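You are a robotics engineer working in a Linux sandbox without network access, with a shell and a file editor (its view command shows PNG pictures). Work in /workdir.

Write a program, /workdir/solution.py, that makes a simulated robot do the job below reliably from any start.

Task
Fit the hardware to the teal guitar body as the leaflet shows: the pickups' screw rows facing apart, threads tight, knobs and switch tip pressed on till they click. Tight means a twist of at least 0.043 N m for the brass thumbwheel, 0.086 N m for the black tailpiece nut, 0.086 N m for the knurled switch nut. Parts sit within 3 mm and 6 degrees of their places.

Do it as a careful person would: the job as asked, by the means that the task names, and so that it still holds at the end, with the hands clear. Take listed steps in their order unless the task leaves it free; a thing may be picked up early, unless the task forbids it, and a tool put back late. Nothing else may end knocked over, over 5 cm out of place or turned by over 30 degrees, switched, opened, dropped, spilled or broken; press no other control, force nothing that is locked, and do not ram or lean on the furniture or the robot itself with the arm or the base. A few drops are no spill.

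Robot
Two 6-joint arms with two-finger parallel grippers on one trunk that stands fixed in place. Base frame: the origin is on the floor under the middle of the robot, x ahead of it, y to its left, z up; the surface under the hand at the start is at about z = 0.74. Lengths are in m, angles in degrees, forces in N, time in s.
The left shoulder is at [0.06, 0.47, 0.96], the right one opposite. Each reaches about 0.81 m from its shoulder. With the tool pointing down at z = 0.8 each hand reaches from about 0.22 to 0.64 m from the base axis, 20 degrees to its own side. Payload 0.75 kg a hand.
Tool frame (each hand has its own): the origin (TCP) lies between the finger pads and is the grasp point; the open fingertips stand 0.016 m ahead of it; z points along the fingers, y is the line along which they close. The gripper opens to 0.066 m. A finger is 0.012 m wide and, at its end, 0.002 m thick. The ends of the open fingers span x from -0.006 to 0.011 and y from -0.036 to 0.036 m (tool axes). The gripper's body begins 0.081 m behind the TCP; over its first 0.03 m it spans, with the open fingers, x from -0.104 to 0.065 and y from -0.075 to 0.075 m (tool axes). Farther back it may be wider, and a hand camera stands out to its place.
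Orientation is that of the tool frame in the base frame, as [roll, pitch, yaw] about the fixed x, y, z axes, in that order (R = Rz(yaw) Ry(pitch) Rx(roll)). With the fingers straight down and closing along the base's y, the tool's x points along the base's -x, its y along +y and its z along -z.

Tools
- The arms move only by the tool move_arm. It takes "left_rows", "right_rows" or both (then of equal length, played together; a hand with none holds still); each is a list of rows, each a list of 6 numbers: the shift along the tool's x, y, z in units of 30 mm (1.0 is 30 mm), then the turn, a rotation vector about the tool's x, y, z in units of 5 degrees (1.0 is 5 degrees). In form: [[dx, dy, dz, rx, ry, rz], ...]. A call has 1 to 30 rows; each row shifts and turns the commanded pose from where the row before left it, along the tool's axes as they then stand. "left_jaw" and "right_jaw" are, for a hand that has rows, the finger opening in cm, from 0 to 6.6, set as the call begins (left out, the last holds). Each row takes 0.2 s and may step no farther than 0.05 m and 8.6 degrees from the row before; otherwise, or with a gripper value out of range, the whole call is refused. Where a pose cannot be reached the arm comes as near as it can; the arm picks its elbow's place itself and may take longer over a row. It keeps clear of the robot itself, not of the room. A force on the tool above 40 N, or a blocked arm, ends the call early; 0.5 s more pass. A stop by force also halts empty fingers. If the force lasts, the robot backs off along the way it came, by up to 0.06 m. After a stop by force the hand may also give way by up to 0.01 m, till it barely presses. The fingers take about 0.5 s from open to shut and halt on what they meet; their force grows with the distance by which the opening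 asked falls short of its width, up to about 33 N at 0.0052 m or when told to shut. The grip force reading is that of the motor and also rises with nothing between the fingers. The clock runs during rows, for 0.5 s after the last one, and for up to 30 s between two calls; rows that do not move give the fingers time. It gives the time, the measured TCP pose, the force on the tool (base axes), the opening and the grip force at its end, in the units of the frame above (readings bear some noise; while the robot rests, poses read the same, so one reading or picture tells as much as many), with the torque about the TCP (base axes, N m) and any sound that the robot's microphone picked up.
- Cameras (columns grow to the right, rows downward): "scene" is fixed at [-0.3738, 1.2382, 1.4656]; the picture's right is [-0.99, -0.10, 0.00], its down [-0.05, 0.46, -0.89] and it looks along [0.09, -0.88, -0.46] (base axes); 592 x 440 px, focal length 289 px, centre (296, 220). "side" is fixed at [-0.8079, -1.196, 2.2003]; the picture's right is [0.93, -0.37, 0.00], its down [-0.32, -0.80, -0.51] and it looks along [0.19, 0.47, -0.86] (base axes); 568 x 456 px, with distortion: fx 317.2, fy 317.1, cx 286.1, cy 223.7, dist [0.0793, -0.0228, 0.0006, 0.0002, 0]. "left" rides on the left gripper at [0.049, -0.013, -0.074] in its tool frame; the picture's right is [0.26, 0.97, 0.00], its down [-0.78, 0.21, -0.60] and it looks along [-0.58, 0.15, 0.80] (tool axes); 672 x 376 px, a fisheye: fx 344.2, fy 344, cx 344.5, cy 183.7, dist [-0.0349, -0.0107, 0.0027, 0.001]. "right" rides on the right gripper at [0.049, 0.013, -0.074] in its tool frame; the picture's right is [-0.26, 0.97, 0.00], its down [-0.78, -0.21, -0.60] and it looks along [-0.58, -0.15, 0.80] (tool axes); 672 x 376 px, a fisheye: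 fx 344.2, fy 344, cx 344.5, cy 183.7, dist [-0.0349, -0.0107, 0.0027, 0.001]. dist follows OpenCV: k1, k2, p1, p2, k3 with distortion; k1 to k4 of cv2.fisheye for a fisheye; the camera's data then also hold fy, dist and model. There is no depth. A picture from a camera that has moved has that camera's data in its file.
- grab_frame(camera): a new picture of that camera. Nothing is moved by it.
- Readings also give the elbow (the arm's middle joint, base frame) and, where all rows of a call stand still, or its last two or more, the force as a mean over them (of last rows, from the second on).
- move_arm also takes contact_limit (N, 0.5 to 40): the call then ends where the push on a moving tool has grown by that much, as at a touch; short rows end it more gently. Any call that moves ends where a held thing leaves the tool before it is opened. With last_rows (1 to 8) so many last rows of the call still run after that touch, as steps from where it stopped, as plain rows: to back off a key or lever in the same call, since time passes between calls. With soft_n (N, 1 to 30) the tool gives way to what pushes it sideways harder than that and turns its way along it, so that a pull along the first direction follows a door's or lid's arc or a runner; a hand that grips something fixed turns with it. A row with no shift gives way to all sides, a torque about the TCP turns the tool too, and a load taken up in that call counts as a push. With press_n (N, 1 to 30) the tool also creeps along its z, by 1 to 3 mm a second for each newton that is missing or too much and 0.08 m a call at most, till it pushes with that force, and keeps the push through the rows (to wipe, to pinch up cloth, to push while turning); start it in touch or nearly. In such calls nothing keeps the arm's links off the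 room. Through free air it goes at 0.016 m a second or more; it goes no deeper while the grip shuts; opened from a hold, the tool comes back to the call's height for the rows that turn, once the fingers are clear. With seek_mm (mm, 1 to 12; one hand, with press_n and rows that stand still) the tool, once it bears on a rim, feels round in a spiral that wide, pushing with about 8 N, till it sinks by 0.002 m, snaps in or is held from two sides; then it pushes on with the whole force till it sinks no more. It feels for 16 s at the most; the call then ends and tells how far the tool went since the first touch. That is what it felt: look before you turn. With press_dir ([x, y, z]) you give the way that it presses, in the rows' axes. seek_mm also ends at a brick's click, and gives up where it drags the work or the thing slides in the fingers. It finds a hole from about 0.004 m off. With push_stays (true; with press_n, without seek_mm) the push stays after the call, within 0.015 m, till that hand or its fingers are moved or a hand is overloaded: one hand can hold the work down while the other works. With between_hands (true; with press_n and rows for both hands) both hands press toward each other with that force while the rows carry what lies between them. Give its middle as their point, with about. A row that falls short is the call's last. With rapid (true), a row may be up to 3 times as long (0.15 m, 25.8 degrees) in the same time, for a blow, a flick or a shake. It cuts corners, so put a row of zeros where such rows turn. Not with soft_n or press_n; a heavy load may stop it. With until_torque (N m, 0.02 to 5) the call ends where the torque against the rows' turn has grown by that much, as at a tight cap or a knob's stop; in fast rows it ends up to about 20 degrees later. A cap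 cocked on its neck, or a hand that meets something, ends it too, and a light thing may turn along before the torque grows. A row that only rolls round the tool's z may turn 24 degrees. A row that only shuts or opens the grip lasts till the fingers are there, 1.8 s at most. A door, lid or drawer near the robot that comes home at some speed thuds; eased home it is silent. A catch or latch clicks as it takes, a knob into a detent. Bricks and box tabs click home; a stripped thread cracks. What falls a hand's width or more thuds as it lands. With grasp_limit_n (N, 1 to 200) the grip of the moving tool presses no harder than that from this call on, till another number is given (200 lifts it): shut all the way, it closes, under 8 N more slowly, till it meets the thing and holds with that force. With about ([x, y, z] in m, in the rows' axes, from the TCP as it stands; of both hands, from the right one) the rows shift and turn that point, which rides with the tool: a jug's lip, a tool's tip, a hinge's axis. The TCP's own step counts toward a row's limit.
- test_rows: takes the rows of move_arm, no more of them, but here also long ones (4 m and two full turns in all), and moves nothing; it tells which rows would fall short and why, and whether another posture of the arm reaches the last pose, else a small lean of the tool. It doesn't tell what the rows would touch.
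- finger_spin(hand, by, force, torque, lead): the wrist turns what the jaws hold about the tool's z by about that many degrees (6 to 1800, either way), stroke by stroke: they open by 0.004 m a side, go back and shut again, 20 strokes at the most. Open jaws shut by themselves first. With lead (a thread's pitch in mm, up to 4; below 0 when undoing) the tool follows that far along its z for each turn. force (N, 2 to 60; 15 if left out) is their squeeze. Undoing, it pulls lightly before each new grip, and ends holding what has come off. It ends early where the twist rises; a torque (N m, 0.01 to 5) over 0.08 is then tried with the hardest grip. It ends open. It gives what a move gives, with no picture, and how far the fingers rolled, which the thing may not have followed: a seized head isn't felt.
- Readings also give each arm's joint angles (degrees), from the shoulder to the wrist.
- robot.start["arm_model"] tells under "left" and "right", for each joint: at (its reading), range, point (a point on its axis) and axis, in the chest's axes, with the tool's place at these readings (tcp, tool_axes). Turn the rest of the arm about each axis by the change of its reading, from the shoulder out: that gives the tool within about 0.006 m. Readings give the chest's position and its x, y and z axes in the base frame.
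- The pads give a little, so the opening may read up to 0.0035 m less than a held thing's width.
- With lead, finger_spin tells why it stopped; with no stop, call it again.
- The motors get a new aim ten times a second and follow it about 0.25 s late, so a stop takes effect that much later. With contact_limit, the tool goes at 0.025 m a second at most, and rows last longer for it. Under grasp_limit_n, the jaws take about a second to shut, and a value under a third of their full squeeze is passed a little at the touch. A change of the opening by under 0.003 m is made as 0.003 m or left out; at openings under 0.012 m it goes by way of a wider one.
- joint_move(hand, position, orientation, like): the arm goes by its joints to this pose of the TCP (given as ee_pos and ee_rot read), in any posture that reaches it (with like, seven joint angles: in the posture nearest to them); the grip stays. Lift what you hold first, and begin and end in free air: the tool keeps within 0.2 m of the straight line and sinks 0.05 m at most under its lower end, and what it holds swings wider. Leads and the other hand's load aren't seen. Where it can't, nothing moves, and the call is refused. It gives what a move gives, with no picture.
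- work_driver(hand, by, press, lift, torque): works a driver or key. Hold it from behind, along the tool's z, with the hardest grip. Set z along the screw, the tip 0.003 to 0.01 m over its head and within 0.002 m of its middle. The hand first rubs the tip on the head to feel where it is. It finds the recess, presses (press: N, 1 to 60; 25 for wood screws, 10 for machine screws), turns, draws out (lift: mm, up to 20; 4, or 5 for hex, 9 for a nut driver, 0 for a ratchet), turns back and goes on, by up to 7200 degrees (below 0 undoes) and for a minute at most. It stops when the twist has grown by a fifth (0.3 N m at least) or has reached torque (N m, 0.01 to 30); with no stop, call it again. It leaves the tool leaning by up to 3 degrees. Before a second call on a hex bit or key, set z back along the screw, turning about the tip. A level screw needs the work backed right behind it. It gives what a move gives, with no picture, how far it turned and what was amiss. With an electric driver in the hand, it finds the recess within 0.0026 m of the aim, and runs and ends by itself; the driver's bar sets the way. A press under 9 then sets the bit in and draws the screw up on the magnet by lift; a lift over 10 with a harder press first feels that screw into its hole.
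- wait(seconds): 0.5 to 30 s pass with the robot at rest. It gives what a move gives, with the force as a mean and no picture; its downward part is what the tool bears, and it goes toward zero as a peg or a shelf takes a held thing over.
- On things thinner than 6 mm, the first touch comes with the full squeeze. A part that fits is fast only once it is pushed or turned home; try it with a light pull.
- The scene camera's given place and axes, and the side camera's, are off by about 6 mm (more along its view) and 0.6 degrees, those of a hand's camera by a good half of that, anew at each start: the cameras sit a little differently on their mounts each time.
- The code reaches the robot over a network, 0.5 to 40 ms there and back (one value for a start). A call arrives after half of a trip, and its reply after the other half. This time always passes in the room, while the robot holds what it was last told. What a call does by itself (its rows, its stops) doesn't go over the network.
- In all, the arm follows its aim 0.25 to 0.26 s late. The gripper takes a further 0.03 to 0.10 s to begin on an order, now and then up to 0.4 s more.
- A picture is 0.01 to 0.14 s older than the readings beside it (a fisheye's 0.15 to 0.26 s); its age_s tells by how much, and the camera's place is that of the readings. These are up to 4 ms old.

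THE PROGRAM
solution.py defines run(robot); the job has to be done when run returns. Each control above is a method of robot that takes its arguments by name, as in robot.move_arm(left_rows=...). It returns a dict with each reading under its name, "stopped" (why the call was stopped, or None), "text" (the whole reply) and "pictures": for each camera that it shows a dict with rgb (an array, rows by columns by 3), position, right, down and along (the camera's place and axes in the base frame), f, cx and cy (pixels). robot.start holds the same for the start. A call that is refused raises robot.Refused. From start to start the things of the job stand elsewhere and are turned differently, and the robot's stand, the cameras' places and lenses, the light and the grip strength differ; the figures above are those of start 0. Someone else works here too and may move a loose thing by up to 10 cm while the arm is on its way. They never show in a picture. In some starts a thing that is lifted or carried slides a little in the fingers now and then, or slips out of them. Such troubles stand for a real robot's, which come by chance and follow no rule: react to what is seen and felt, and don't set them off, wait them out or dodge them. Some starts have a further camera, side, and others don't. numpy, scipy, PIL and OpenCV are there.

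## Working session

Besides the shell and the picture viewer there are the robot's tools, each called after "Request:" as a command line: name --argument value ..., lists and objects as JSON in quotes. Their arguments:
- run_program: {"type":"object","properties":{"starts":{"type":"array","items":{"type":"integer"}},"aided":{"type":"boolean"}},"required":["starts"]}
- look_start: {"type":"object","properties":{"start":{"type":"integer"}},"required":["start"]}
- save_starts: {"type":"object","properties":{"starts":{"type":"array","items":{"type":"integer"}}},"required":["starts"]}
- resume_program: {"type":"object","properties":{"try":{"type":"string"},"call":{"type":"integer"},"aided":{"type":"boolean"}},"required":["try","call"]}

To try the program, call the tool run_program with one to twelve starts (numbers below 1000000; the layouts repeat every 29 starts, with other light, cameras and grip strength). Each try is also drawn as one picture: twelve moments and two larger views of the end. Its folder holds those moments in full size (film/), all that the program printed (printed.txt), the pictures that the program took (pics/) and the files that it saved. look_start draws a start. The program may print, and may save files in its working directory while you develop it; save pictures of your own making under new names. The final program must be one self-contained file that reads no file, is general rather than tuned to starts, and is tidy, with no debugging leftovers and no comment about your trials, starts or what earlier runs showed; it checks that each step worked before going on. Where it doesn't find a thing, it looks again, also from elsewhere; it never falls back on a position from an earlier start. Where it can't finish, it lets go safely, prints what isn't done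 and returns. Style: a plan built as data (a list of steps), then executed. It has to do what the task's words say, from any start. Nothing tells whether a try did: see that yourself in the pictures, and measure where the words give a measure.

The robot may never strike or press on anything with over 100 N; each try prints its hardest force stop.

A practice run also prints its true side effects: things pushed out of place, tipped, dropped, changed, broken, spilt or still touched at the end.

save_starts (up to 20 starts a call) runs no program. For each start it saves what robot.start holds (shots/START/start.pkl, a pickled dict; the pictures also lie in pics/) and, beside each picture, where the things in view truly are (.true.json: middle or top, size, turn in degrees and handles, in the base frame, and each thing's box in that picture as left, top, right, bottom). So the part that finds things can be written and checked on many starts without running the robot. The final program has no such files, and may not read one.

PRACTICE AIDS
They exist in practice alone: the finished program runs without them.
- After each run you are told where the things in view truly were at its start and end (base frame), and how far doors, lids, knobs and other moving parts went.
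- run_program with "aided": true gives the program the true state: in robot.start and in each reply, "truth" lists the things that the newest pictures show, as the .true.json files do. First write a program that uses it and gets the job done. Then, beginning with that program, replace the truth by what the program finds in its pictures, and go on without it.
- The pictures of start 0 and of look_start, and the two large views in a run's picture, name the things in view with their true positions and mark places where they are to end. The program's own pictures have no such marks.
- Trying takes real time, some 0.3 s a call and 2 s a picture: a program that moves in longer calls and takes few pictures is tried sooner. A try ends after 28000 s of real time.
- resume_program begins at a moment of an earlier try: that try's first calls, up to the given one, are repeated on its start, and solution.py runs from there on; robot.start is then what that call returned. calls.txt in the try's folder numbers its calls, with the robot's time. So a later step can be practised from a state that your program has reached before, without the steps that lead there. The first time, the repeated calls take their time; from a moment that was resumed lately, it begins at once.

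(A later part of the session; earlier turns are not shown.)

```bash
cd /workdir; cat dev/src/a_geom.py dev/src/b_arm.py; cat dev/hooks.py
```

```text
"""Fits the hardware to the teal guitar body in the order of the leaflet.

Lengths are in millimetres, angles in degrees, poses are 4x4 matrices.
"""
import contextlib
import functools
import itertools
import re
from dataclasses import dataclass, replace

import cv2
import numpy as np
from scipy import ndimage
from scipy.optimize import least_squares
from scipy.spatial.transform import Rotation

TABLE = 740.0
UP = np.array([0.0, 0.0, 1.0])


class Trouble(Exception):
    """A step did not work out; it may on another try."""


class Hopeless(Exception):
    """The job cannot be finished."""


# ---------------------------------------------------------------- poses

def pose(point=(0, 0, 0), axes=np.eye(3)):
    result = np.eye(4)
    result[:3, :3], result[:3, 3] = axes, point
    return result


def shift(x=0.0, y=0.0, z=0.0):
    return pose((x, y, z))


def turn(x=0.0, y=0.0, z=0.0):
    return pose(axes=cv2.Rodrigues(np.radians(np.array([x, y, z], float)))[0])


def nudge(six):
    return shift(*six[:3]) @ turn(*six[3:])


def inverse(a):
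    return pose(-a[:3, :3].T @ a[:3, 3], a[:3, :3].T)


def offset(a, b):
    """Shift and rotation vector that lead from a to b, in the axes of a."""
    step = inverse(a) @ b
    return np.r_[step[:3, 3], Rotation.from_matrix(step[:3, :3]).as_rotvec(degrees=True)]


def apply(a, points):
    return np.asarray(points, float) @ a[:3, :3].T + a[:3, 3]


def unit(v):
    return v / (np.linalg.norm(v, axis=-1, keepdims=True) + 1e-12)


def bearing(v):
    return np.degrees(np.arctan2(v[1], v[0]))


def wrap(angle, period=360.0):
    return (angle + period / 2) % period - period / 2


def apart(a, b):
    """Horizontal distance between two poses."""
    return np.hypot(*(a[:2, 3] - b[:2, 3]))


def tilt(a):
    return np.degrees(np.arccos(np.clip(a[2, 2], -1, 1)))


def raised(a, height):
    return shift(z=height) @ a


def tool_pose(point, heading, lean=0.0, toward=None):
    """Fingers down, camera looking along heading, the tips swung by lean toward a bearing."""
    toward = heading if toward is None else toward
    return shift(*point) @ turn(z=toward) @ turn(y=-lean) @ turn(z=heading - toward) @ turn(y=180)


# ---------------------------------------------------------------- arms

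JOINT_RANGE = np.array([[-100, 100], [-95, 68], [15, 172], [-100, 100], [18, 120], [-165, 165]])
UPPER_ARM, FOREARM, HAND = np.array([59.55, 0.0, 300.0]), 300.0, 199.8
GIVE = np.array([0.32, 0.53, 0.32, 0.6, 0.82, 0.74])    # degrees per N m
REACH = 596.0
DECK = np.array([140.0, 831.0])     # x and z of the front edge of the robot's own deck
HULL = np.array([[3, 28, -66, 94], [3, -28, -66, 94], [-105, 0, -128, 60], [0, 0, -200, 40]])    # balls on the hand that keep off it
FINGERTIP = 16.0
OPEN = 66.0
CRUISE = 836.0


class Arm:
    """One arm: its kinematics, its calibration and its soft, sticky joints."""

    def __init__(self, robot, name):
        self.robot, self.name = robot, name
        self.side = -1 if name == "left" else 1
        self.shoulder = np.array([60.0, -470.0 * self.side, 960.0])
        self.zero = np.zeros(6)
        self.base = np.zeros(3)
        self.tint = np.ones(3)
        along = unit(np.array([-0.578, -0.154 * self.side, 0.801]))
        right = unit(np.array([-0.2588 * self.side, 0.9659, 0.0]))
        down = unit(np.cross(along, right))
        self.mount = pose((49, 13 * self.side, -74), np.c_[np.cross(down, along), down, along])
        self.clicked = False
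        self.balks = []     # poses that the tool failed to get to
        self.read(robot.start)
        self.sense = np.zeros(6)
        self.aim = self.felt_aim()

    def links(self, q):
        upper = shift(*self.shoulder) @ turn(z=self.side * q[0]) @ turn(y=q[1])
        fore = upper @ shift(*UPPER_ARM) @ turn(y=q[2])
        wrist = fore @ shift(z=FOREARM) @ turn(z=self.side * q[3])
        return upper, fore, wrist, wrist @ turn(y=q[4]) @ turn(z=self.side * q[5]) @ shift(z=HAND)

    def forward(self, q):
        return self.links(q)[3]

    def backward(self, tool):
        """Joint angles for a pose or an array of poses, and the distance from shoulder to wrist that it needs."""
        wrist = tool[..., :3, 3] - HAND * tool[..., :3, 2] - self.shoulder
        span, upper = np.linalg.norm(wrist, axis=-1), np.linalg.norm(UPPER_ARM)
        bend = np.arccos(np.clip((span ** 2 - upper ** 2 - FOREARM ** 2) / (2 * upper * FOREARM), -1, 0.9995))
        swing = np.arctan2(wrist[..., 1], wrist[..., 0])
        rise = np.arccos(wrist[..., 2] / span) - np.arctan2(FOREARM * np.sin(bend), upper + FOREARM * np.cos(bend))
        kink = np.arctan2(UPPER_ARM[0], UPPER_ARM[2])
        across = np.stack([-np.sin(swing), np.cos(swing), 0 * swing], -1)
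        ahead = np.stack([np.cos(swing) * np.sin(rise + bend), np.sin(swing) * np.sin(rise + bend), np.cos(rise + bend)], -1)
        rest = np.stack([np.cross(across, ahead), across, ahead], -2) @ tool[..., :3, :3]
        angles = [self.side * swing, rise - kink, bend + kink, self.side * np.arctan2(rest[..., 1, 2], rest[..., 0, 2]),
                  np.arccos(np.clip(rest[..., 2, 2], -1, 1)), self.side * np.arctan2(rest[..., 2, 1], -rest[..., 2, 0])]
        return np.degrees(np.stack(angles, -1)), span

    def solve(self, tool):
        """Motor angles that truly put the tool at a pose."""
        q, span = self.backward(shift(*-self.base) @ tool)
        return q - self.zero, span

    def effort(self, tools, headroom=25):
        """How awkward each of an array of poses is; infinite where the arm cannot work."""
        q, span = self.solve(tools)
        span = np.maximum(span, self.solve(raised(tools, headroom))[1])
        lean = np.degrees(np.arccos(np.clip(-tools[..., 2, 2], -1, 1)))
        cost = (lean / 20) ** 2 + (np.maximum(span - 565, 0) / 20) ** 2 + 0.6 * (q[..., 5] / 160) ** 2
        able = (span < REACH) & (lean < 52) & (q > JOINT_RANGE[:, 0]).all(-1) & (q < JOINT_RANGE[:, 1]).all(-1)
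        ahead, over = (tools[..., axis, :3] @ HULL[:, :3].T + tools[..., axis, 3:] - edge for axis, edge in zip((0, 2), DECK))
        able &= (np.hypot(np.maximum(ahead, 0), np.maximum(over, 0)) > HULL[:, 3]).all(-1) & (ahead[..., -1] > HULL[-1, 3])
        for balk in self.balks:
            cost = cost + 6 * (abs(tools - balk)[..., :3, :] < [0.15, 0.15, 0.15, 8]).all((-1, -2))
        return np.where(able, cost, np.inf)

    def correct(self, joints, reading):
        return shift(*self.base) @ self.forward(joints + self.zero) @ inverse(self.forward(joints)) @ reading

    def read(self, reply):
        self.reply = reply
        axes = Rotation.from_euler("xyz", reply[self.name + "_ee_rot"], degrees=True).as_matrix()
        self.reading = pose(np.array(reply[self.name + "_ee_pos"]) * 1000, axes)
        self.joints = np.delete(np.array(reply[self.name + "_joint angles"], float), 2)
        finer = self.backward(self.reading)[0]
        if abs(finer - self.joints).max() < 0.25:
            self.joints = (finer + self.joints) / 2
        self.gap = reply[self.name + "_finger_gap"] * 1000
        for sound in re.findall(r"\b(snap|click|pop)\b", " ".join(re.findall(r"heard: .*", reply.get("text", "")))):
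            self.clicked = sound != "pop"
        return reply

    @property
    def tool(self):
        return self.correct(self.joints, self.reading)

    @property
    def push(self):
        return self.reply[self.name + "_contact_force"][2]

    def slopes(self, q):
        """Shift and turn of the tool, in the base's axes, for a degree of each joint."""
        upper, fore, wrist, tool = self.links(q)
        axes = np.array([self.side * UP, upper[:3, 1], fore[:3, 1], self.side * wrist[:3, 2], wrist[:3, 1], self.side * tool[:3, 2]])
        pivots = np.array([link[:3, 3] for link in (upper, upper, fore, wrist, wrist, wrist)])
        return np.c_[np.radians(np.cross(axes, tool[:3, 3] - pivots)), axes].T

    def weight(self, q):
        """The torque that the arm's weight puts on each joint."""
        upper, fore, wrist, tool = self.links(q)
        masses = [(0.8, apply(upper, UPPER_ARM * 0.65)), (0.75, apply(fore, [0, 0, 165])), (1.1, apply(tool, [0, 0, -110]))]
        load = np.zeros(6)
        for joint, link, axis in ((1, upper, upper[:3, 1]), (2, fore, fore[:3, 1]), (3, wrist, self.side * wrist[:3, 2]),
                                  (4, wrist, wrist[:3, 1])):
            lever = sum(mass * (centre - link[:3, 3]) for mass, centre in masses[min(joint - 1, 2):])
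            load[joint] = 0.00981 * (axis[1] * lever[0] - axis[0] * lever[1])
        return load

    def slack(self, q):
        """How far each joint sags under the arm's weight, and how far it sticks."""
        load = self.weight(q)
        return load * [0, 0.16, 0.085, 0.4, 0.2, 0], [0.19, 0.36, 0.47, 0.17, 0.22, 0.2] + abs(load) * [0, 0.088, 0, 0, 0, 0]

    def torques(self):
        """What each motor gives beyond holding the arm up."""
        force = np.array(self.reply.get(self.name + "_mean force", self.reply[self.name + "_contact_force"]))
        moment = self.reply[self.name + "_moment"] - np.cross(HAND / 1000 * self.reading[:3, 2], force)
        torques = -np.r_[np.degrees(force) / 1000, moment] @ self.slopes(self.joints)
        return torques + self.weight(self.joints) * [0, 0.076, 0.041, 0, 0, 0]

    def felt_aim(self):
        return self.joints - self.slack(self.joints)[0] + self.torques() * GIVE

    def play(self, rows, **options):
        try:
            return self.read(self.robot.move_arm(**{self.name + "_rows": rows}, **options))["stopped"]
        except self.robot.Refused as refusal:
            return f"refused: {refusal}"

    def rows(self, first, last):
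        """The rows that lead from one set of joint aims to another."""
        step, swing = offset(self.forward(first), self.forward(last)), abs(last - first)
        if swing[5] < 23 and not swing[:5].any() or max(np.linalg.norm(step[:3]) / 48, np.linalg.norm(step[3:]) / 8.5, swing.max() / 12) < 1:
            return [(step / [30, 30, 30, 5, 5, 5]).round(7).tolist()]
        return self.rows(first, (first + last) / 2) + self.rows((first + last) / 2, last)

    def send(self, aims, jaw=None, free=True, **options):
        """Plays a list of joint aims; returns the reason if the robot stopped early."""
        rows, start = [], self.joints
        for aim in aims:
            rows += self.rows(self.aim, aim)
            self.sense = np.where(abs(aim - self.aim) > 0.01, np.sign(aim - self.aim), self.sense)
            self.aim = aim
        if jaw is not None:
            options[self.name + "_jaw"] = float(np.clip(jaw, 0, OPEN)) / 10
        for first in range(0, len(rows), 30):
            stopped = self.play(rows[first:first + 30], **options)
            if stopped:
                self.anchor()
                return stopped
        sag, stick = self.slack(self.joints)
        lead, moved = self.aim + sag - self.joints, self.joints - start
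        if free:
            slid = (moved * self.sense > 0.25) & (lead * self.sense > 0)
            lead = np.clip(np.where(slid, (lead + self.sense * stick) / 2, lead), -stick, stick)
        self.aim = self.joints - sag + lead + [0.12, 0.15, 0.5, 0.3, 0.35, 0.1] * (self.torques() * GIVE - lead)
        return None

    def anchor(self):
        """Rests a moment and finds the motors' aims anew from their torques."""
        self.play([[0] * 6] * 3)
        self.aim = self.felt_aim()

    def bear(self, force, rows=6):
        """Pushes straight down with a force, without letting the hand tip; 0 lets up again."""
        sag, stick = self.slack(self.joints)
        torques = -force * np.degrees(self.slopes(self.joints)[2]) / 1000
        goal = self.joints - sag + torques * GIVE + np.clip(torques, -1, 1) * stick
        return self.send(list(np.linspace(self.aim, goal, rows + 1)[1:]), free=False)

    def follow(self, path, jaw=None, rest=0, **options):
        """Leads the joints along a list of motor angles, making up for sag and stiction."""
        last, aims = self.joints, [self.aim]
        for q in path:
            sag, stick = self.slack(q)
            held = np.clip(aims[-1], q - sag - stick, q - sag + stick)
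            aim = np.where(abs(q - last) > 0.03, q - sag + np.sign(q - last) * stick, held)
            aim[2] = max(aim[2], 13.0)
            aims.append(aim)
            last = q
        return self.send(aims[1:] + aims[-1:] * rest, jaw, **options)

    def shifted(self, way):
        return self.backward(shift(*way) @ self.forward(self.aim))[0]

    def steer(self, way, rows=2, **options):
        """A fine move. The command is only shifted, never turned, since the robot takes turns in coarse steps."""
        slopes, (sag, stick) = self.slopes(self.joints), self.slack(self.joints)
        lead, shares = self.aim + sag - self.joints, np.linalg.pinv(slopes, 1e-4)[:, :3]

        def misfit(command):
            beyond = np.outer([1, -1], lead + shares @ command) - stick
            outcome = slopes @ ([0.06, -0.06] @ np.logaddexp(0, beyond / 0.06))
            return np.r_[(outcome - np.r_[way, 0, 0, 0]) * [1, 1, 0.45, 0.4, 0.4, 0.4], 0.02 * (command - way)]

        outward = np.r_[unit((self.reading[:3, 3] - self.shoulder)[:2]), 0]
        starts = [way + across * outward + down * UP for across in (-2, 2) for down in (0, 8 * np.sign(way[2]))]
        command = min((least_squares(misfit, start, max_nfev=12) for start in starts), key=lambda result: result.cost).x
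        return self.send([self.shifted(command * (row + 1) / rows) for row in range(rows)], **options)

    def line(self, start, goal, step):
        """Motor angles along a straight line of the tool's point."""
        first, last = self.solve(start)[0], self.solve(goal)[0]
        way = goal[:3, 3] - start[:3, 3]
        count = int(max(np.linalg.norm(way) / step, abs(last - first)[3:].sum() / 7.5)) + 1
        return [self.solve(pose(start[:3, 3] + way * share, self.forward(first + (last - first) * share + self.zero)[:3, :3]))[0]
                for share in np.linspace(0, 1, count + 1)[1:]]

    def move(self, *goals, step=20.0, **options):
        poses = [self.tool, *goals]
        return self.follow([q for a, b in zip(poses, poses[1:]) for q in self.line(a, b, step)], **options)

    def miss(self, goal):
        return goal[:3, 3] - self.tool[:3, 3]

    def settle(self, goal, across=0.4, height=1.5, tries=4):
        """Steers until the tool's point is at a pose within the given margins, unless something is in the way below."""
        lost = 0.0
        for _ in range(tries):
            way = self.miss(goal)
            if np.hypot(*way[:2]) < across and abs(way[2]) < height or lost > 11:
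                break
            if self.steer(way, rows=max(2, int(np.linalg.norm(way) / 3))):
                break
            log('      steer', -self.miss(goal).round(2))  # dev
            lost = lost - self.miss(goal)[2] if self.miss(goal)[2] < 0.6 * min(way[2], -2) else 0.0

    def within_reach(self, tool):
        """The same point, with the tool leaning more if the wrist could not get there."""
        toward = bearing(tool[:3, 3] - self.shoulder)
        swing = turn(z=toward) @ turn(y=-1) @ turn(z=-toward)
        for _ in range(50):
            if self.solve(tool)[1] < REACH:
                break
            tool = pose(tool[:3, 3], (swing @ tool)[:3, :3])
        return tool

    def travel(self, goal, hang=FINGERTIP, **options):
        """Up, across and down to a pose; hang is how far the fingers or their load reach below the tool's point."""
        here, level = self.tool, CRUISE + hang
        via = [self.within_reach(raised(a, level - a[2, 3])) for a in (here, goal) if a[2, 3] < level - 3]
        path = [q for a, b in zip([here] + via, via + [goal]) for q in self.line(a, b, 14 if apart(a, b) < 5 else 32)]
        stopped = self.follow(path, **options)
        if stopped:
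            raise Trouble(f"the {self.name} arm was stopped on its way: {stopped}")

    def park(self):
        spot = tool_pose((300, -430 * self.side, 930), 0)
        if apart(self.tool, spot) > 15:
            self.travel(spot)

    def set_jaw(self, gap, rows=2, **options):
        self.send([self.aim] * rows, gap, **options)

    def roll(self, angle, wait, pace=22, **options):
        """Turns the last joint alone by pace a row, after some rows at rest that give the fingers time."""
        angles = np.linspace(self.aim[5], angle, int(abs(angle - self.aim[5]) / pace) + 2)[1:]
        return self.send([self.aim] * wait + [np.r_[self.aim[:5], each] for each in angles], **options)




import pickle,time,os
np.set_printoptions(precision=2,suppress=True,linewidth=200)
TRUTH={};COUNT=[0];LOG=open('log.txt','w',buffering=1);CALLS=[0];LAST=[None]
def key(k): return k.name if not k.righted else key(k.righted[0])+'L'
def log(*a): print(*a,file=LOG)
class Counted:
    def __init__(s,robot): s.r=robot;s.start=robot.start;s.Refused=robot.Refused;LAST[0]=robot.start
    def __getattr__(s,n):
        def f(**k):
            CALLS[0]+=1;r=getattr(s.r,n)(**k);LAST[0]=r
            x=[l for l in r.get('text','').split('\n') if l.strip() and not l.startswith(('t:','left_','right_','chest ','left joints','right joints','stops so far'))]
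            if x and n!='grab_frame':log('        #%d >>'%CALLS[0],' | '.join(x)[:260])
            for t in r.get('truth') or []:TRUTH[t['name'],tuple(t['centre'])]=t
            return r
        return f
def keep(p,tag=''):
    COUNT[0]+=1;arm=p.arm;g=LAST[0];p.n=COUNT[0]
    pickle.dump(dict(pic=g['pictures'][arm.name],truth=g.get('truth'),hand=arm.name,read={k:v for k,v in arm.reply.items() if k not in('pictures','truth')},zero=arm.zero,base=arm.base,mount=arm.mount,tint=arm.tint),open(f'{COUNT[0]:03d}{arm.name[0]}.pkl','wb'))
def state(a):
    r=a.reply;x=''
    return 't%.0f #%d gap %.1f ff %.0f F %s %s'%(r['t'],CALLS[0],a.gap,r[a.name+'_finger_force'],np.round(r[a.name+'_contact_force']),' '.join(x).replace('\n','; ')[:200])
def note(tag,p,kind,T,f,axes=None):
    e=offset(T,f.pose)
    if axes is not None:R=axes[:3,:3].T@T[:3,:3];e=np.r_[R@e[:3],R@e[3:]]
    log('    %s p%d'%(tag,p.n),kind.name,e.round(1),'%d/%d'%(f.matched,f.seen))
    pickle.dump((key(kind),f.pose,p.arm.base.copy()),open(f'{p.n:03d}_{tag[:3]}.fit','wb'))
def truth_of(shop,word):
    T=LAST[0].get('truth') or [];b=[t for t in T if 'body' in t['name']]
    B=shift(b[0]['centre'][0]*1000,b[0]['centre'][1]*1000,TOP)@turn(z=b[0]['yaw']) if b else shop.body
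    return [(apply(inverse(B),np.array(t['centre'])*1000).round().tolist(),[round(z*1000-TOP) for z in t['foot_top_z']],t['yaw'],t['tilt']) for t in T if t['name'].endswith(word) and t['centre'][2]>.77]
KINDS_={key(k):k for k in [*globals().copy().values(),*sum(ATTITUDES.values(),[])] if isinstance(k,Kind)}
def save(shop,name):
    pickle.dump(dict(spots=shop.spots,body=shop.body,calls=CALLS[0],count=COUNT[0],arms=[{k:getattr(a,k) for k in('zero','base','mount','tint','aim','sense')} for a in shop.arms],
        things=[{**t.__dict__,'kind':key(t.kind)} for t in shop.things]),open(f'state_{name}.pk','wb'));log('== saved',name,'call',CALLS[0])
def restore(shop,f):
    d=pickle.load(open(f,'rb'));shop.body=d['body'];shop.spots=d.get('spots',[]);CALLS[0]=d['calls'];COUNT[0]=d['count']
    for a,v in zip(shop.arms,d['arms']):a.__dict__.update(v)
    shop.things=[Thing(**{**t,'kind':KINDS_[t['kind']]}) for t in d['things']]
TRACE=open('trace.txt','w',buffering=1);_send=Arm.send
def traced(self,aims,jaw=None,free=True,**o):
    a0=self.aim;r=_send(self,aims,jaw,free,**o)
    print('#%d'%CALLS[0],self.name[0],len(aims),jaw,{k:v for k,v in o.items() if k!='press_dir'},'from',a0,'to',aims[-1] if len(aims) else '','q',self.joints,'felt',self.felt_aim(),'new',self.aim,'xyz',self.tool[:3,3],'F',np.round(self.reply[self.name+'_contact_force']),file=TRACE)
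    return r
Arm.send=traced
```

```bash
cd /workdir; cat dev/src/h_shop.py; cat dev/S.sh
```

```text
# ---------------------------------------------------------------- the workshop

SIGHT = unit(np.array([-0.36, 0.0, 0.93]))    # in the tool's axes: the camera's clearest line of sight


def vantage(arm, point, distance, heading=0.0, lean=-8, roll=0.0):
    """A pose from which the arm's camera sees a point, leaning and standing back as far as its reach demands."""
    toward = bearing(np.array(point) - arm.shoulder)
    for extra, back in itertools.product(range(0, 41, 2), (0, 15, 30)):
        tool = shift(*point) @ turn(z=toward) @ turn(x=roll) @ turn(z=-toward) @ tool_pose((0, 0, 0), toward + heading, lean + extra, toward)
        sight = turn(y=-back * extra / 60)[:3, :3] @ SIGHT
        tool = tool @ shift(*-(arm.mount[:3, 3] + distance * sight))
        tool = raised(tool, max(CRUISE + FINGERTIP - tool[2, 3], 0))
        if np.isfinite(arm.effort(tool)):
            return tool
    return None


class Workshop:
    """What is known about the bench, and the ways to look at it."""

    def __init__(self, robot, parts):
        self.robot, self.parts = robot, parts
        self.arms = [Arm(robot, name) for name in ("left", "right")]
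        self.busy = self.arms[0]
        self.body = None
        self.things = []
        self.spots = []     # where on the table parts lay at first
        self.misses = []    # things that turned out not to be where they seemed
        self.drawn = 0.0    # how far the body's neck end has been drawn toward the robot

    def look(self, arm):
        picture = Picture(arm, self.robot.grab_frame(camera=arm.name)["pictures"][arm.name])
        keep(picture)  # dev
        return picture

    def take_turn(self, arm):
        """Gets the other arm out of the way."""
        self.arms[1 - self.arms.index(arm)].park()
        self.busy = arm

    def calibrate(self):
        """Looks at the guitar body from many postures, which tells where it lies and how each arm is out of true."""
        body, sightings = shift(450, 20, TOP) @ turn(z=-90), []
        for arm in self.arms:
            self.take_turn(arm)
            arm.travel(vantage(arm, (400, -330 * arm.side, TABLE), 230), jaw=OPEN, rest=1)
            first = self.look(arm)
            red, green, blue = first.rgb.transpose(2, 0, 1) + 1
            wood = (red > 70) & (abs(blue / red - 0.57) < 0.1) & (abs(green / red - 0.78) < 0.07)
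            arm.tint = WOOD / np.median(first.rgb[wood], axis=0)
            near, far = ((-70, -35), (40, 0)) if arm.side < 0 else ((55, -25), (-50, 0))
            views = [(near, 230, 0, 0, 0), (near, 160, 70, 0, 0), (near, 160, -70, 0, 0), (near, 160, 140 * arm.side, 0, 0),
                     (near, 170, 0, 0, 25), (near, 170, 0, 0, -25), (far, 160, 20, 25, 0), ((-60 * -arm.side - 20, -90), 160, -20 * arm.side, -12, 0)]
            pictures, known = [], len(sightings)
            for spot, *view in views:
                tool = vantage(arm, apply(body, [*spot, 0]), *view)
                if tool is None:
                    continue
                arm.move(tool, step=35, rest=1)
                picture = self.look(arm)
                pictures.append(picture)
                if len(pictures) == 1:
                    measure_mount(arm, [first, picture])
                    picture.place()
                guess = body
                if not sightings:
                    guess = match_body(picture, body, 150, range(-24, 25, 3), (-12, 0, 12))
                elif len(sightings) < known + 3:
                    guess = match_body(picture, body, 36, range(-6, 7, 3), (-10, 0, 10))
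                sighting = sight_body(picture, guess)
                if sighting:
                    sightings.append(sighting)
                    body, errors = calibrate(sightings, body)
                log(arm.name, sighting is not None, offset(tool, arm.tool), arm.reply['t'])  # dev
            if len(sightings) < known + 4:
                raise Hopeless(f"the {arm.name} camera did not find the guitar body")
        log(body[:2, 3], bearing(body[:2, 0]), errors, *[np.r_[a.zero, a.base] for a in self.arms], [a.tint for a in self.arms])  # dev
        self.body = body

    def survey(self, arm, spots, distance=230, aside=0):
        """Pictures of some spots on the table."""
        self.take_turn(arm)
        pictures = []
        for x, y in spots:
            tool = vantage(arm, (x, y, TABLE), distance, aside - 0.7 * bearing(np.array([x, y]) - arm.shoulder[:2]))
            if tool is not None:
                arm.travel(tool, jaw=OPEN, rest=1)
                pictures.append(self.look(arm))
        return pictures

    def survey_bench(self, aside=0):
        x, y = self.body[:2, 3]
        left = [(x - 190, y + 70), (310, y + 210), (300, y + 340), (450, y + 320), (590, y + 320), (710, y + 310), (650, y + 190)]
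        right = [(x - 190, y - 90), (300, y - 280), (310, y - 460), (460, y - 460), (610, y - 460), (710, y - 420),
                 (710, y - 300), (650, y - 190), (580, y - 310), (450, y - 310)]
        return self.survey(self.arms[1], right, aside=aside) + self.survey(self.arms[0], left, aside=aside)

    def relief(self, without=None):
        return Relief(self.body, [thing for thing in self.things if thing is not without and thing.held is None])

    def search(self, pictures, kind, level):
        """Parts of a kind, other than the known ones, that the pictures show on the table or on the body: (merit, thing)."""
        relief = self.relief()
        screens = self.screens(level) + [apply(self.body, solid) for solid in FIXTURES]
        centre, half = self.body[:2, 3], (180, 220)
        if level == TABLE:
            centre, half = (530, self.body[1, 3] - 60), (350, 520)
            screens.append(apply(self.body, prism(BODY_OUTLINE, -40, 0)))
        views = [(picture, picture.screened(screens)) for picture in pictures]

        def free(spots):
            return (abs(relief.heights[relief.cells(spots)] - level) < 1) & (abs(spots[..., 1] - self.body[1, 3] + 70) < 505)

        found = []
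        for score, place in likely_places(views, kind, np.r_[centre, level + (RAILS if kind is GUARD and level == TABLE else 0)], half, free):
            fitted = fit_lying(best_view(views, kind, place), kind, place)
            if free(fitted.pose[:2, 3]):
                thing = Thing(kind, raised(fitted.pose, max(place[2, 3] - fitted.pose[2, 3], 0)), level == TOP)
                misses = sum(miss.kind is kind and apart(miss.pose, thing.pose) < 15 for miss in self.misses)
                found.append((score * fitted.quality * kind.credit ** 0.5 * 0.7 ** misses, thing))
        return found

    def spot(self, pictures, attitudes, levels=(TABLE,), likely=()):
        """The parts in some attitudes that are not yet known, preferably near some likely points: (merit, thing), best first."""
        found = [(merit * (0.7 if likely and min(apart(thing.pose, place) for place in likely) > 130 else 1), thing)
                 for kind in attitudes for level in levels for merit, thing in self.search(pictures, kind, level)]
        log('  spot', attitudes[0].name, *['%.2f%s' % (m, 'L' * attitudes.index(t.kind) + 'B' * t.aboard) for m, t in sorted(found, key=lambda entry: -entry[0])[:6]])  # dev
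        return sorted(found, key=lambda entry: -entry[0])

    def take_stock(self, aside=0):
        """Surveys the bench and lists anew the parts that lie on it, the largest first; returns the pictures."""
        pictures = self.survey_bench(aside)
        self.things = [thing for thing in self.things if thing.aboard or thing.kind in (LEAFLET, RAIL)]
        if not self.things:
            views = [(picture, picture.screened([apply(self.body, prism(BODY_OUTLINE, -40, 0))])) for picture in pictures]
            places = likely_places(views, LEAFLET, np.array([700, self.body[1, 3], TABLE]), (90, 220), angles=np.arange(-10, 10.1, 1))
            self.things.append(Thing(LEAFLET, places[0][1] if places else self.body @ shift(0, 185, TABLE - TOP) @ turn(z=90)))
        for kind in sorted(dict.fromkeys(self.parts), key=lambda kind: (kind is KNOB, -kind.radius)):
            missing = self.parts.count(kind) - sum(thing.kind.name == kind.name for thing in self.things)
            if missing:
                found = self.spot(pictures, ATTITUDES[TIP] if kind is TIP else [kind])
                self.things += [thing for merit, thing in found[:missing] if merit > 0.3]
        self.spots = self.spots or [thing.pose[:3, 3] * [1, 1, 0] + TABLE * UP for thing in self.things[1:] if thing.kind.height > 4]
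        return pictures

    def loose(self, kind):
        """The nearest known part of a kind that is not yet fitted, if there is one."""
        things = [thing for thing in self.things if thing.kind.name == kind.name and not thing.fitted]
        return min(things, key=lambda thing: thing.pose[0, 3], default=None)

    def vacant(self, thing):
        """The spots on the table that are now free for a small part."""
        others = np.vstack([solid for other in self.things if other is not thing for solid in other.solids])
        return [spot for spot in self.spots if thing.kind.radius < 20 and np.hypot(*(others - spot)[:, :2].T).min() > 40]

    def nearer_arm(self, point):
        return min(self.arms, key=lambda arm: np.linalg.norm(point - arm.shoulder))

    def look_at(self, point, aside, distance=230):
        """A picture from above of a point and what is around it."""
        pictures = self.survey(self.nearer_arm(point), [point[:2]], distance + np.clip(point[2] - TABLE, 0, 47), aside)
        for picture in pictures:
            self.locate_body(picture, point)
        return pictures

    def identify(self, thing, kinds, least):
        """Looks at a part that may have fallen over from several sides; tells whether it is there in one of some attitudes."""
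        point = np.r_[np.vstack(thing.solids).mean(0)[:2], TOP if thing.aboard else TABLE]
        pictures = [picture for aside in (0, 90, -90, 150) for picture in self.look_at(point, aside, 150)]
        if len(pictures) > 1:
            screens = self.screens(point[2] + 4, thing)
            merit, kind, place = fit_attitude([(picture, picture.screened(screens)) for picture in pictures], kinds, point)
            log('  identify', kind.name, kinds.index(kind), '%.2f' % merit, place[:3, 3], bearing(place[:2, 0]), [p.n for p in pictures])  # dev
            if merit < least:
                self.misses.append(thing)
                return False
            thing.kind, thing.pose, thing.sure = kind, place, kind.righted is not None
        return True

    def confirm(self, candidates, kinds, least):
        """The best of some candidates (merit, thing) that bears a closer look; those tried are struck off the list."""
        for _ in range(3):
            merit, thing = max(candidates, key=lambda entry: entry[0], default=(0, None))
            if merit < least:
                break
            candidates[:] = [entry for entry in candidates if apart(entry[1].pose, thing.pose) > 15]
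            if len(kinds) == 1 or self.identify(thing, kinds, max(0.3, 0.74 - merit)):
                self.things.append(thing)
                return thing
        return None

    def find(self, kind, likely=()):
        """Looks for one more part of a kind: around some likely places, over the body, and then all over the bench from several sides."""
        kinds, pictures, candidates = ATTITUDES.get(kind, [kind]), [], []
        corners = [self.body @ shift(x, y) for x in (-110, 90) for y in (-60, 60)]
        for aside, place in [*itertools.product((0, 70, -70), likely), *itertools.product((0,), corners)]:
            pictures += self.look_at(place[:3, 3], aside)
            candidates += self.spot(pictures, kinds, (TABLE, TOP), likely)[:2] if pictures else []
            if thing := self.confirm(candidates, kinds, 0.38):
                return thing
        if thing := len(kinds) > 1 and self.confirm(candidates, kinds, 0.25):
            return thing
        for aside in (0, 50, -50):
            bench = self.take_stock(aside)
            if thing := self.loose(kind) or self.confirm(self.spot(pictures + bench, kinds, (TABLE, TOP), likely), kinds, 0.2):
                return thing
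        raise Hopeless(f"a {kind.name} is nowhere to be seen")

    def screens(self, level, without=None):
        """The solids of the known things that reach above a level."""
        return [solid for thing in self.things if thing is not without for solid in thing.solids if solid[:, 2].max() > level]

    def view_of(self, picture, thing):
        lowest = min(apply(thing.pose, shape[:, :3])[:, 2].max() for _, shape in thing.kind.features)
        return picture, picture.screened(self.screens(lowest + 0.5, thing))

    def mounted(self, kinds):
        """The parts of some kinds that are fixed to the body."""
        things = [thing for thing in self.things if thing.fitted] + [Thing(TOGGLE, self.body @ SWITCH)]
        return [thing for thing in things if thing.kind in kinds]

    def landmarks(self, picture, kinds):
        """Views of the mounted parts of some kinds, as features of the body."""
        def edges_of(thing):
            seat = inverse(self.body) @ thing.pose
            return lambda body, _: thing.kind.edges(body @ seat, picture)
        return [(*self.view_of(picture, thing), edges_of(thing)) for thing in self.mounted(kinds)]

    def locate_body(self, picture, focus, hosts=()):
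        """Brings the body's pose up to date, most exactly at a point on it; some mounted parts may have the last word."""
        views = [(picture, picture.screened(self.screens(TOP), 4), body_edges), *self.landmarks(picture, (RING, TAILPIECE, CAP_NUT, PANEL, PLATE))]
        found = fit(views, self.body, (2, 2, 0.8, 0.15, 0.15, 0.6), (10, 6, 4, 3, 2))
        for guess in (lambda: self.body, lambda: match_body(picture, self.body, 105, range(-18, 19, 3))):
            if found.quality < 0.6 and found.seen > 25:
                wider = fit(views, guess(), (8, 8, 0.8, 0.15, 0.15, 3), (30, 22, 14, 10, 6, 4, 3, 2))
                found = wider if wider.matched > found.matched + 15 and wider.quality > 0.55 else found
        log('    body', offset(self.body, found.pose), found.matched, found.seen)  # dev
        for host in hosts:
            spans, doubt = {PANEL: ((8, 5, 3, 2), 0.8), SWITCH_NUT: ((3, 2), 0.2)}.get(host, ((20, 14, 8, 5, 3, 2), 1))
            refined = fit(self.landmarks(picture, (host,)), found.pose if found.sound else self.body,
                          doubt * np.array([2, 2, 1, 0.18, 0.18, 0.5]), spans)
            found = refined if refined.sound else found
            log('    host', offset(self.body @ shift(*apply(inverse(self.body), focus)), refined.pose @ shift(*apply(inverse(self.body), focus))), refined.matched, refined.seen)  # dev
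        if not found.sound:
            return False
        point, level = apply(inverse(self.body), focus), turn(z=bearing(found.pose[:2, 0]))
        x, y, z = apply(found.pose, point) - apply(level, point)
        picture.arm.base[2] += TOP - z
        picture.place()
        self.move_body(shift(x, y, TOP) @ level)
        return True

    def move_body(self, body):
        for thing in self.things:
            if thing.aboard and thing.held is None:
                thing.pose = body @ inverse(self.body) @ thing.pose
        self.body = body
#!/bin/bash
# S.sh run step [drop-pattern]
awk -v s="$2" '/^STEP/{on=($2==s)} on' /workdir/runs/$1/log.txt | sed -E 's/(left|right) joints allow[^]]*\]( \| )?//;s/stops so far[^|]*(\| )?//' | grep -v '>> *$' | grep -v "${3:-      steer}" | sed 's/  */ /g;s/\[ /[/g;s/ \]/]/g;s/; the commanded.*//' | cut -c1-170
```

```bash
cd /workdir; cat dev/src/i_hands.py
```

```text
# ---------------------------------------------------------------- handling

class Handler(Workshop):
    """Picks parts up, carries them and puts them down. Places are poses in the body's frame."""

    def inspect(self, arm, thing, tool):
        """Looks at a part from a little behind a pose of the tool; returns the part's pose as this arm sees it."""
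        arm.travel(arm.within_reach(tool @ shift(x=15, z=-55)), jaw=OPEN, rest=1)
        picture = self.look(arm)
        if thing.aboard:
            self.locate_body(picture, thing.pose[:3, 3])
        found = fit_lying(self.view_of(picture, thing), thing.kind, thing.pose, (20, 14, 8, 5, 3, 2), thing.sure)
        note('inspect', picture, thing.kind, thing.pose, found)  # dev
        if found.quality < 0.5:
            self.misses.append(Thing(thing.kind, thing.pose))
            raise Trouble(f"the {thing.kind.name} is not where it was")
        thing.pose = raised(found.pose, thing.pose[2, 3] - found.pose[2, 3])
        return found.pose

    def pick(self, thing, leg, seen):
        """Takes a part that was seen at a pose; a round one is taken anew if it has slid off the middle of the pads."""
        arm, kind = leg.arm, thing.kind
        tool, relief = seen @ leg.approach, self.relief(thing)
        across = abs(leg.approach[0, 1]) if kind.period else 1.0
        span = (kind.width + 14 * np.sqrt(max(1 - across ** 2, 0))) / across
        gap = next((span + spare for spare in (16, 12) if relief.clearance(raised(tool, 2), span + spare + 4) > 0), span + 8)
        above = tool @ shift(z=kind.grip - kind.height - 5)
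        arm.move(above, jaw=gap, step=12)
        arm.settle(above, across=1.5, height=4, tries=2)
        thing.source = inverse(self.body) @ seen
        for attempt in range(3):
            arm.settle(tool, across=1.0, height=0.7, tries=6)
            log('    at', offset(tool, arm.tool), state(arm))  # dev
            if arm.miss(tool)[2] < min(kind.grip, 0) - 2.5:
                arm.balks.append(tool)
                raise Trouble(f"the fingers did not get around the {kind.name}")
            if kind.grip == 0:
                arm.steer(arm.miss(tool) - 1.2 * UP)
            thing.held = thing.taken = shift(*(inverse(arm.tool) @ tool)[:3, 3] * [1, 0, 1]) @ inverse(leg.grasp)
            arm.set_jaw(0, 5)
            log('    shut', offset(tool, arm.tool), state(arm))  # dev
            self.check_grip(arm, thing)
            if kind.period or attempt == 2 or not self.see_held(self.look(arm), thing):
                return
            slid = (thing.held[0, 3] - inverse(leg.grasp)[0, 3]) / np.hypot(*tool[:2, 0])
            if abs(slid) < 2.5:
                return
            tool = pose(np.r_[arm.tool[:2, 3] + slid * unit(tool[:2, 0]), tool[2, 3]], tool[:3, :3])
            arm.set_jaw(kind.width + 8, 3)

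    def see_held(self, picture, thing):
        """Finds how a part lies in the fingers; tells whether it was seen there."""
        found = fit_held(picture, thing.kind, picture.tool @ thing.taken)
        note('in hand', picture, thing.kind, picture.tool @ thing.taken, found, picture.tool)  # dev
        if found.quality > 0.4:
            thing.held = inverse(picture.tool) @ found.pose
        return found.quality > 0.4

    def gripping(self, arm, kind):
        return kind.width - 5 < arm.gap < kind.width + 4

    def check_grip(self, arm, thing):
        if not self.gripping(arm, thing.kind):
            raise Trouble(f"the {thing.kind.name} is not in the fingers")

    def hang(self, thing):
        return max(apply(thing.held, thing.kind.corners)[:, 2].max(), FINGERTIP)

    def hover(self, arm, thing, place, height, hosts=()):
        """Carries a part to some height over a place, and sees how it lies in the fingers."""
        arm.travel(arm.within_reach(self.holding_at(thing, place, height)), self.hang(thing), rest=1)
        self.check_grip(arm, thing)
        picture = self.look(arm)
        thing.pose = picture.tool @ thing.held
        if place[2, 3] > -30:
            self.locate_body(picture, (self.body @ place)[:3, 3], hosts)
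        return self.see_held(picture, thing)

    def beside(self, arm, thing, place):
        """The easiest place next to another over which a held part leaves that one in the camera's sight."""
        tool = self.holding_at(thing, place, 0)
        ways = [turn(z=bearing(tool[:3, 0]) + angle)[:3, 0] * -27 for angle in (0, 45, -45, 70, -70)]
        return inverse(self.body) @ shift(*min(ways, key=lambda way: arm.solve(shift(*way) @ tool)[1])) @ self.body @ place

    def holding_at(self, thing, place, height):
        """The pose of the tool that holds a part at some height over a place."""
        return raised(self.body @ place, height) @ inverse(thing.held)

    def height(self, arm, thing, place):
        return (arm.tool @ thing.held)[2, 3] - (self.body @ place)[2, 3]

    def let_go(self, arm, thing, place):
        arm.set_jaw(thing.kind.width + 7, 3)
        thing.held, thing.pose, thing.aboard = None, self.body @ place, place[2, 3] > -30

    def back_off(self, arm, thing, proud=0.0):
        """Draws the open fingers off a part, which may stand proud of its place."""
        top = np.vstack(thing.solids)[:, 2].max() + proud
        rise = max(top + 6 - apply(arm.tool, PAD)[:, 2].min(), 3)
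        arm.move(arm.within_reach(arm.tool @ shift(z=rise / arm.tool[2, 2])), step=5)

    def put_down(self, arm, thing, place):
        self.hover(arm, thing, place, 12)
        arm.move(arm.within_reach(self.holding_at(thing, place, 4)), step=6)
        arm.settle(self.holding_at(thing, place, -0.5), across=3, height=0.8, tries=3)
        log('    put', offset(self.body @ place, arm.tool @ thing.held), state(arm))  # dev
        self.check_grip(arm, thing)
        landed = pose((arm.tool @ thing.held)[:3, 3] - UP * self.height(arm, thing, place), (self.body @ place)[:3, :3])
        self.let_go(arm, thing, inverse(self.body) @ landed)
        self.back_off(arm, thing)

    def shove(self, arm, start, way, lag):
        """Sets the nearly shut fingers down at a pose and draws them along a way, unless they fall behind by lag."""
        arm.travel(arm.within_reach(raised(start, 20)), jaw=9)
        arm.settle(start, across=1.5, height=0.7, tries=5)
        for share in np.linspace(0, 1, int(np.linalg.norm(way) / 6) + 2)[1:]:
            goal = shift(*share * way) @ start
            arm.settle(goal, across=2.5, height=1.2, tries=2)
            log('    shove', -arm.miss(goal), state(arm))  # dev
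            if np.hypot(*arm.miss(goal)[:2]) > lag:
                break
        arm.move(arm.within_reach(shift(*-4 * unit(way)) @ arm.tool), arm.within_reach(raised(arm.tool, 20)), step=6)

    def fingertip_at(self, arm, point, headings):
        """The easiest pose, of those with some headings, in which the ends of the fingers come down to a point."""
        options = np.array([arm.within_reach(tool_pose(point + FINGERTIP * UP, heading)) for heading in headings])
        tool = options[arm.effort(options).argmin()]
        return shift(*point - np.r_[apply(tool, [3.5, 0, FINGERTIP])[:2], apply(tool, finger_points(9))[:, 2].min()]) @ tool

    def ease_down(self, thing):
        """Where the switch plate leans steeply on a rail, pushes it down until the fingers can get at its middle."""
        arm = self.nearer_arm(thing.pose[:3, 3])
        self.take_turn(arm)
        for height in (3.5, 1.5, None):
            point = thing.pose[:3, 3]
            seen = self.inspect(arm, thing, arm.within_reach(tool_pose(point + 15 * UP, bearing(point - arm.shoulder))))
            thing.pose = raised(thing.pose, TABLE - np.vstack(thing.solids)[:, 2].min())
            if tilt(seen) < 8:
                return
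            downhill = bearing(seen[:2, 2])
            reach = max(RAILS / np.tan(np.radians(tilt(seen))) - thing.kind.radius * seen[2, 2], 0)
            rail = shift(*seen[:2, 3], TABLE) @ turn(z=downhill) @ shift(-reach - 4)
            if tilt(seen) < 19 or height is None:
                return self.things.append(Thing(RAIL, rail))
            start = apply(rail, [reach - 23, 0, RAILS + height + seen[2, 3] - thing.pose[2, 3]])
            self.shove(arm, self.fingertip_at(arm, start, (downhill, downhill + 180)), (23 - reach) * rail[:3, 0], 4)
            thing.pose = rail @ shift(14, 0, 5) @ turn(y=17)

    def draw_near(self, seat):
        """Swings the neck end of the body toward the robot, with the fingers in the neck pocket, until a seat is within easy reach."""
        arm, left = self.arms[1], 60 - self.drawn
        way = min(1.07 * (np.hypot(*((self.body @ seat)[:3, 3] - arm.shoulder)[:2]) - 598), left)
        if way > 12:
            self.take_turn(arm)
            self.look_at(apply(self.body, [130, 0, 0]), 0)
            start = self.fingertip_at(arm, apply(self.body, [178, -14, -9]), [bearing(self.body[:2, 1])])
            self.drawn += way
            self.shove(arm, start, -(way + 10) * self.body[:3, 1], 7)
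            angle = np.degrees((-24 - apply(inverse(self.body), arm.tool[:3, 3])[1]) / 273)
            self.move_body(self.body @ shift(-95) @ turn(z=-max(angle, 0)) @ shift(95))
            self.look_at(apply(self.body, [100, 0, 0]), 0)

    def bring(self, thing, seat, step):
        """Takes a part in the hand that can fit it, if need be by way of spare places; returns the arm and the place."""
        if thing.kind is PLATE and tilt(thing.pose) > 10 and not thing.aboard:
            self.ease_down(thing)
        for _ in range(10):
            leg = route(self.arms, self.relief(thing), self.body, thing, raised(self.body @ seat, step.floor), step.care,
                        self.vacant(thing))
            arm, body, kind = leg.arm, self.body, thing.kind
            if arm is None:
                self.misses.append(Thing(kind, thing.pose))
                raise Trouble(f"no arm can bring the {kind.name} to its place")
            log('  leg', arm.name, 'last' if leg.last else 'relay', 'cost %.1f lean %.0f' % (leg.cost, 180 - tilt(leg.start @ leg.approach)), state(arm))  # dev
            self.take_turn(arm)
            seen = nearest_alike(kind, self.inspect(arm, thing, leg.start @ leg.approach), leg.start)
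            if thing.kind is not kind or abs(offset(leg.start, seen)[[0, 1, 5]]).max() > 12 or np.isinf(arm.effort(seen @ leg.approach, 0)):
                continue
            self.pick(thing, leg, seen)
            final = leg.last and not thing.kind.righted
            tools = self.body @ inverse(body) @ leg.ends @ leg.grasp
            costs = efforts(arm, self.relief(thing), tools, thing.kind.width + 5, final * step.care) + leg.extras
            place = inverse(body) @ leg.ends[costs.argmin() if np.isfinite(costs.min()) else leg.end]
            if final:
                return arm, raised(place, -step.floor)
            self.put_down(arm, thing, place)
            if leg.last:
                thing.kind, frame = thing.kind.righted
                thing.pose, thing.sure = thing.pose @ frame, thing.kind.righted is not None
        raise Trouble(f"the {thing.kind.name} could not be brought to its place")

    def free_hand(self, thing=None):
        """Puts a held part back where it was taken from, and lifts the hand clear of everything."""
        arm = self.busy
        arm.anchor()
        for _ in range(2):
            if thing and thing.held is not None and self.gripping(arm, thing.kind):
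                with contextlib.suppress(Trouble):
                    self.put_down(arm, thing, thing.source)
        if thing and thing.held is not None:
            thing.pose, thing.held = arm.tool @ thing.held, None
        if arm.gap < OPEN - 3 and arm.reply[arm.name + "_finger_force"] > 4:
            arm.set_jaw(arm.gap + 9, 3)
        if arm.tool[2, 3] < CRUISE + FINGERTIP - 3:
            arm.move(arm.within_reach(raised(arm.tool, CRUISE + FINGERTIP - arm.tool[2, 3])), step=8)
```

```bash
cd /workdir; ls runs | tail -30; ls runs/032*start1* -d | head -3; d=$(ls -d runs/033* | head -1); ls $d | head -80 | tr '\n' ' '; echo; cat $d/printed.txt | head -20; cat dev/xt.py
```

```text
028_start88
029_start117
029_start123
029_start128
029_start129
029_start130
029_start134
029_start135
029_start138
029_start142
030_start117
031_start142
032_start150
032_start153
032_start154
032_start155
032_start160
032_start161
032_start162
032_start166
032_start169
032_start172
033_start150
033_start155
033_start160
033_start161
033_start166
033_start172
034_start166
035_start166
runs/032_start150
runs/032_start153
runs/032_start154
001l.pkl 002l.pkl 003l.pkl 004l.pkl 005l.pkl 006l.pkl 007l.pkl 008l.pkl 009l.pkl 010r.pkl 011r.pkl 012r.pkl 013r.pkl 014r.pkl 015r.pkl 016r.pkl 017r.pkl 018r.pkl 019r.pkl 020r.pkl 021r.pkl 022r.pkl 023r.pkl 024r.pkl 025r.pkl 026r.pkl 027r.pkl 028r.pkl 029l.pkl 030l.pkl 031l.pkl 032l.pkl 033l.pkl 034l.pkl 035l.pkl 036_ins.fit 036r.pkl 037_in .fit 037r.pkl 038_rel.fit 038r.pkl 039_ins.fit 039r.pkl 040_in .fit 040r.pkl 041_in .fit 041r.pkl 042_in .fit 042r.pkl 043_rel.fit 043r.pkl 044_ins.fit 044r.pkl 045_in .fit 045r.pkl 046_in .fit 046r.pkl 047_rel.fit 047r.pkl 048_ins.fit 048r.pkl 049_in .fit 049r.pkl 050_ins.fit 050r.pkl 051_in .fit 051r.pkl 052_in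 .fit 052r.pkl 053_rel.fit 053r.pkl calls.txt film film.png log.txt pics printed.txt solution.py state_16.pk state_17.pk 
def run(robot):
    s=Fitter(Counted(robot),[x.kind for x in PLAN]);restore(s,'/workdir/runs/'+RESUME);s.arms[0].anchor();s.arms[1].anchor()
    left=s.arms[0];left.travel(tool_pose((300,560,930),130));s.look(left)
    arm=s.arms[1];s.busy=arm;step=PLAN[19];tip=s.mounted((TIP,))[0]
    def now():return ['%d/%d z%d' %(t['tilt'],t['yaw'],t['centre'][2]*1000) for t in LAST[0]['truth'] if t['name'].endswith('tip')]
    def tr(tag,n=1):
        o=now()
        for _ in range(n-1):s.robot.wait(seconds=.5);o+=now()
        log('TRUTH',tag,*o,state(arm))
    def view(tag):
        arm.travel(arm.within_reach(s.over(arm,tip)@shift(x=15,z=-45)),jaw=OPEN,rest=1);p=s.look(arm);s.locate_body(p,tip.pose[:3,3],step.hosts);tr(tag+' p%d'%p.n,4)
    def around(gap=22):
        tool=s.over(arm,tip)@shift(x=-3);arm.move(tool@shift(z=-20),jaw=gap);arm.settle(tool@shift(z=-16),across=1,height=3);arm.settle(tool,across=.6,height=1,tries=6);return tool
    def thumb():
        axes = s.over(arm, tip)[:3, :3]
        lowest = 3.5 - 3.5 * np.clip(axes[2, 0] / 0.15, -1, 1)
        tool = pose(apply(tip.pose, [0, 0, TIP.height]), axes) @ shift(-lowest, 0, -FINGERTIP)
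        arm.travel(raised(tool, 16), jaw=0, rest=2);arm.settle(raised(tool, 6), across=0.8, height=1.0);arm.settle(tool, across=2, height=1.0, tries=2);tr('touch')
        arm.bear(6,3);tr('pressed');arm.bear(0);arm.move(raised(arm.tool, 10), step=5)
    view('start');thumb();view('thumbed')
    for trial in range(6):
        tool=around();tr('around');arm.set_jaw(0,5);tr('gripped')
        tip.held=tip.taken=inverse(arm.tool)@tip.pose;place=inverse(s.body)@tip.pose
        for f in (2,4,6,8,11,14):
            arm.bear(-f,3);tr('pull %d %.1f'%(f,-arm.miss(tool)[2]))
            if arm.miss(tool)[2]<-8:break
        tip.fitted=False;arm.anchor();s.insert(arm,tip,place,step);tr('inserted')
        for force in (9,12,14,16,18,20):
            if arm.clicked or arm.push>31 or arm.bear(force,3):break
            tr('press %d %.1f'%(force,s.height(arm,tip,place)))
        arm.bear(4 if trial%2 else 0);tr('let up %.1f'%s.height(arm,tip,place));s.let_go(arm,tip,place);tr('opened',2);tip.fitted=True;s.back_off(arm,tip,3);view('released')
```

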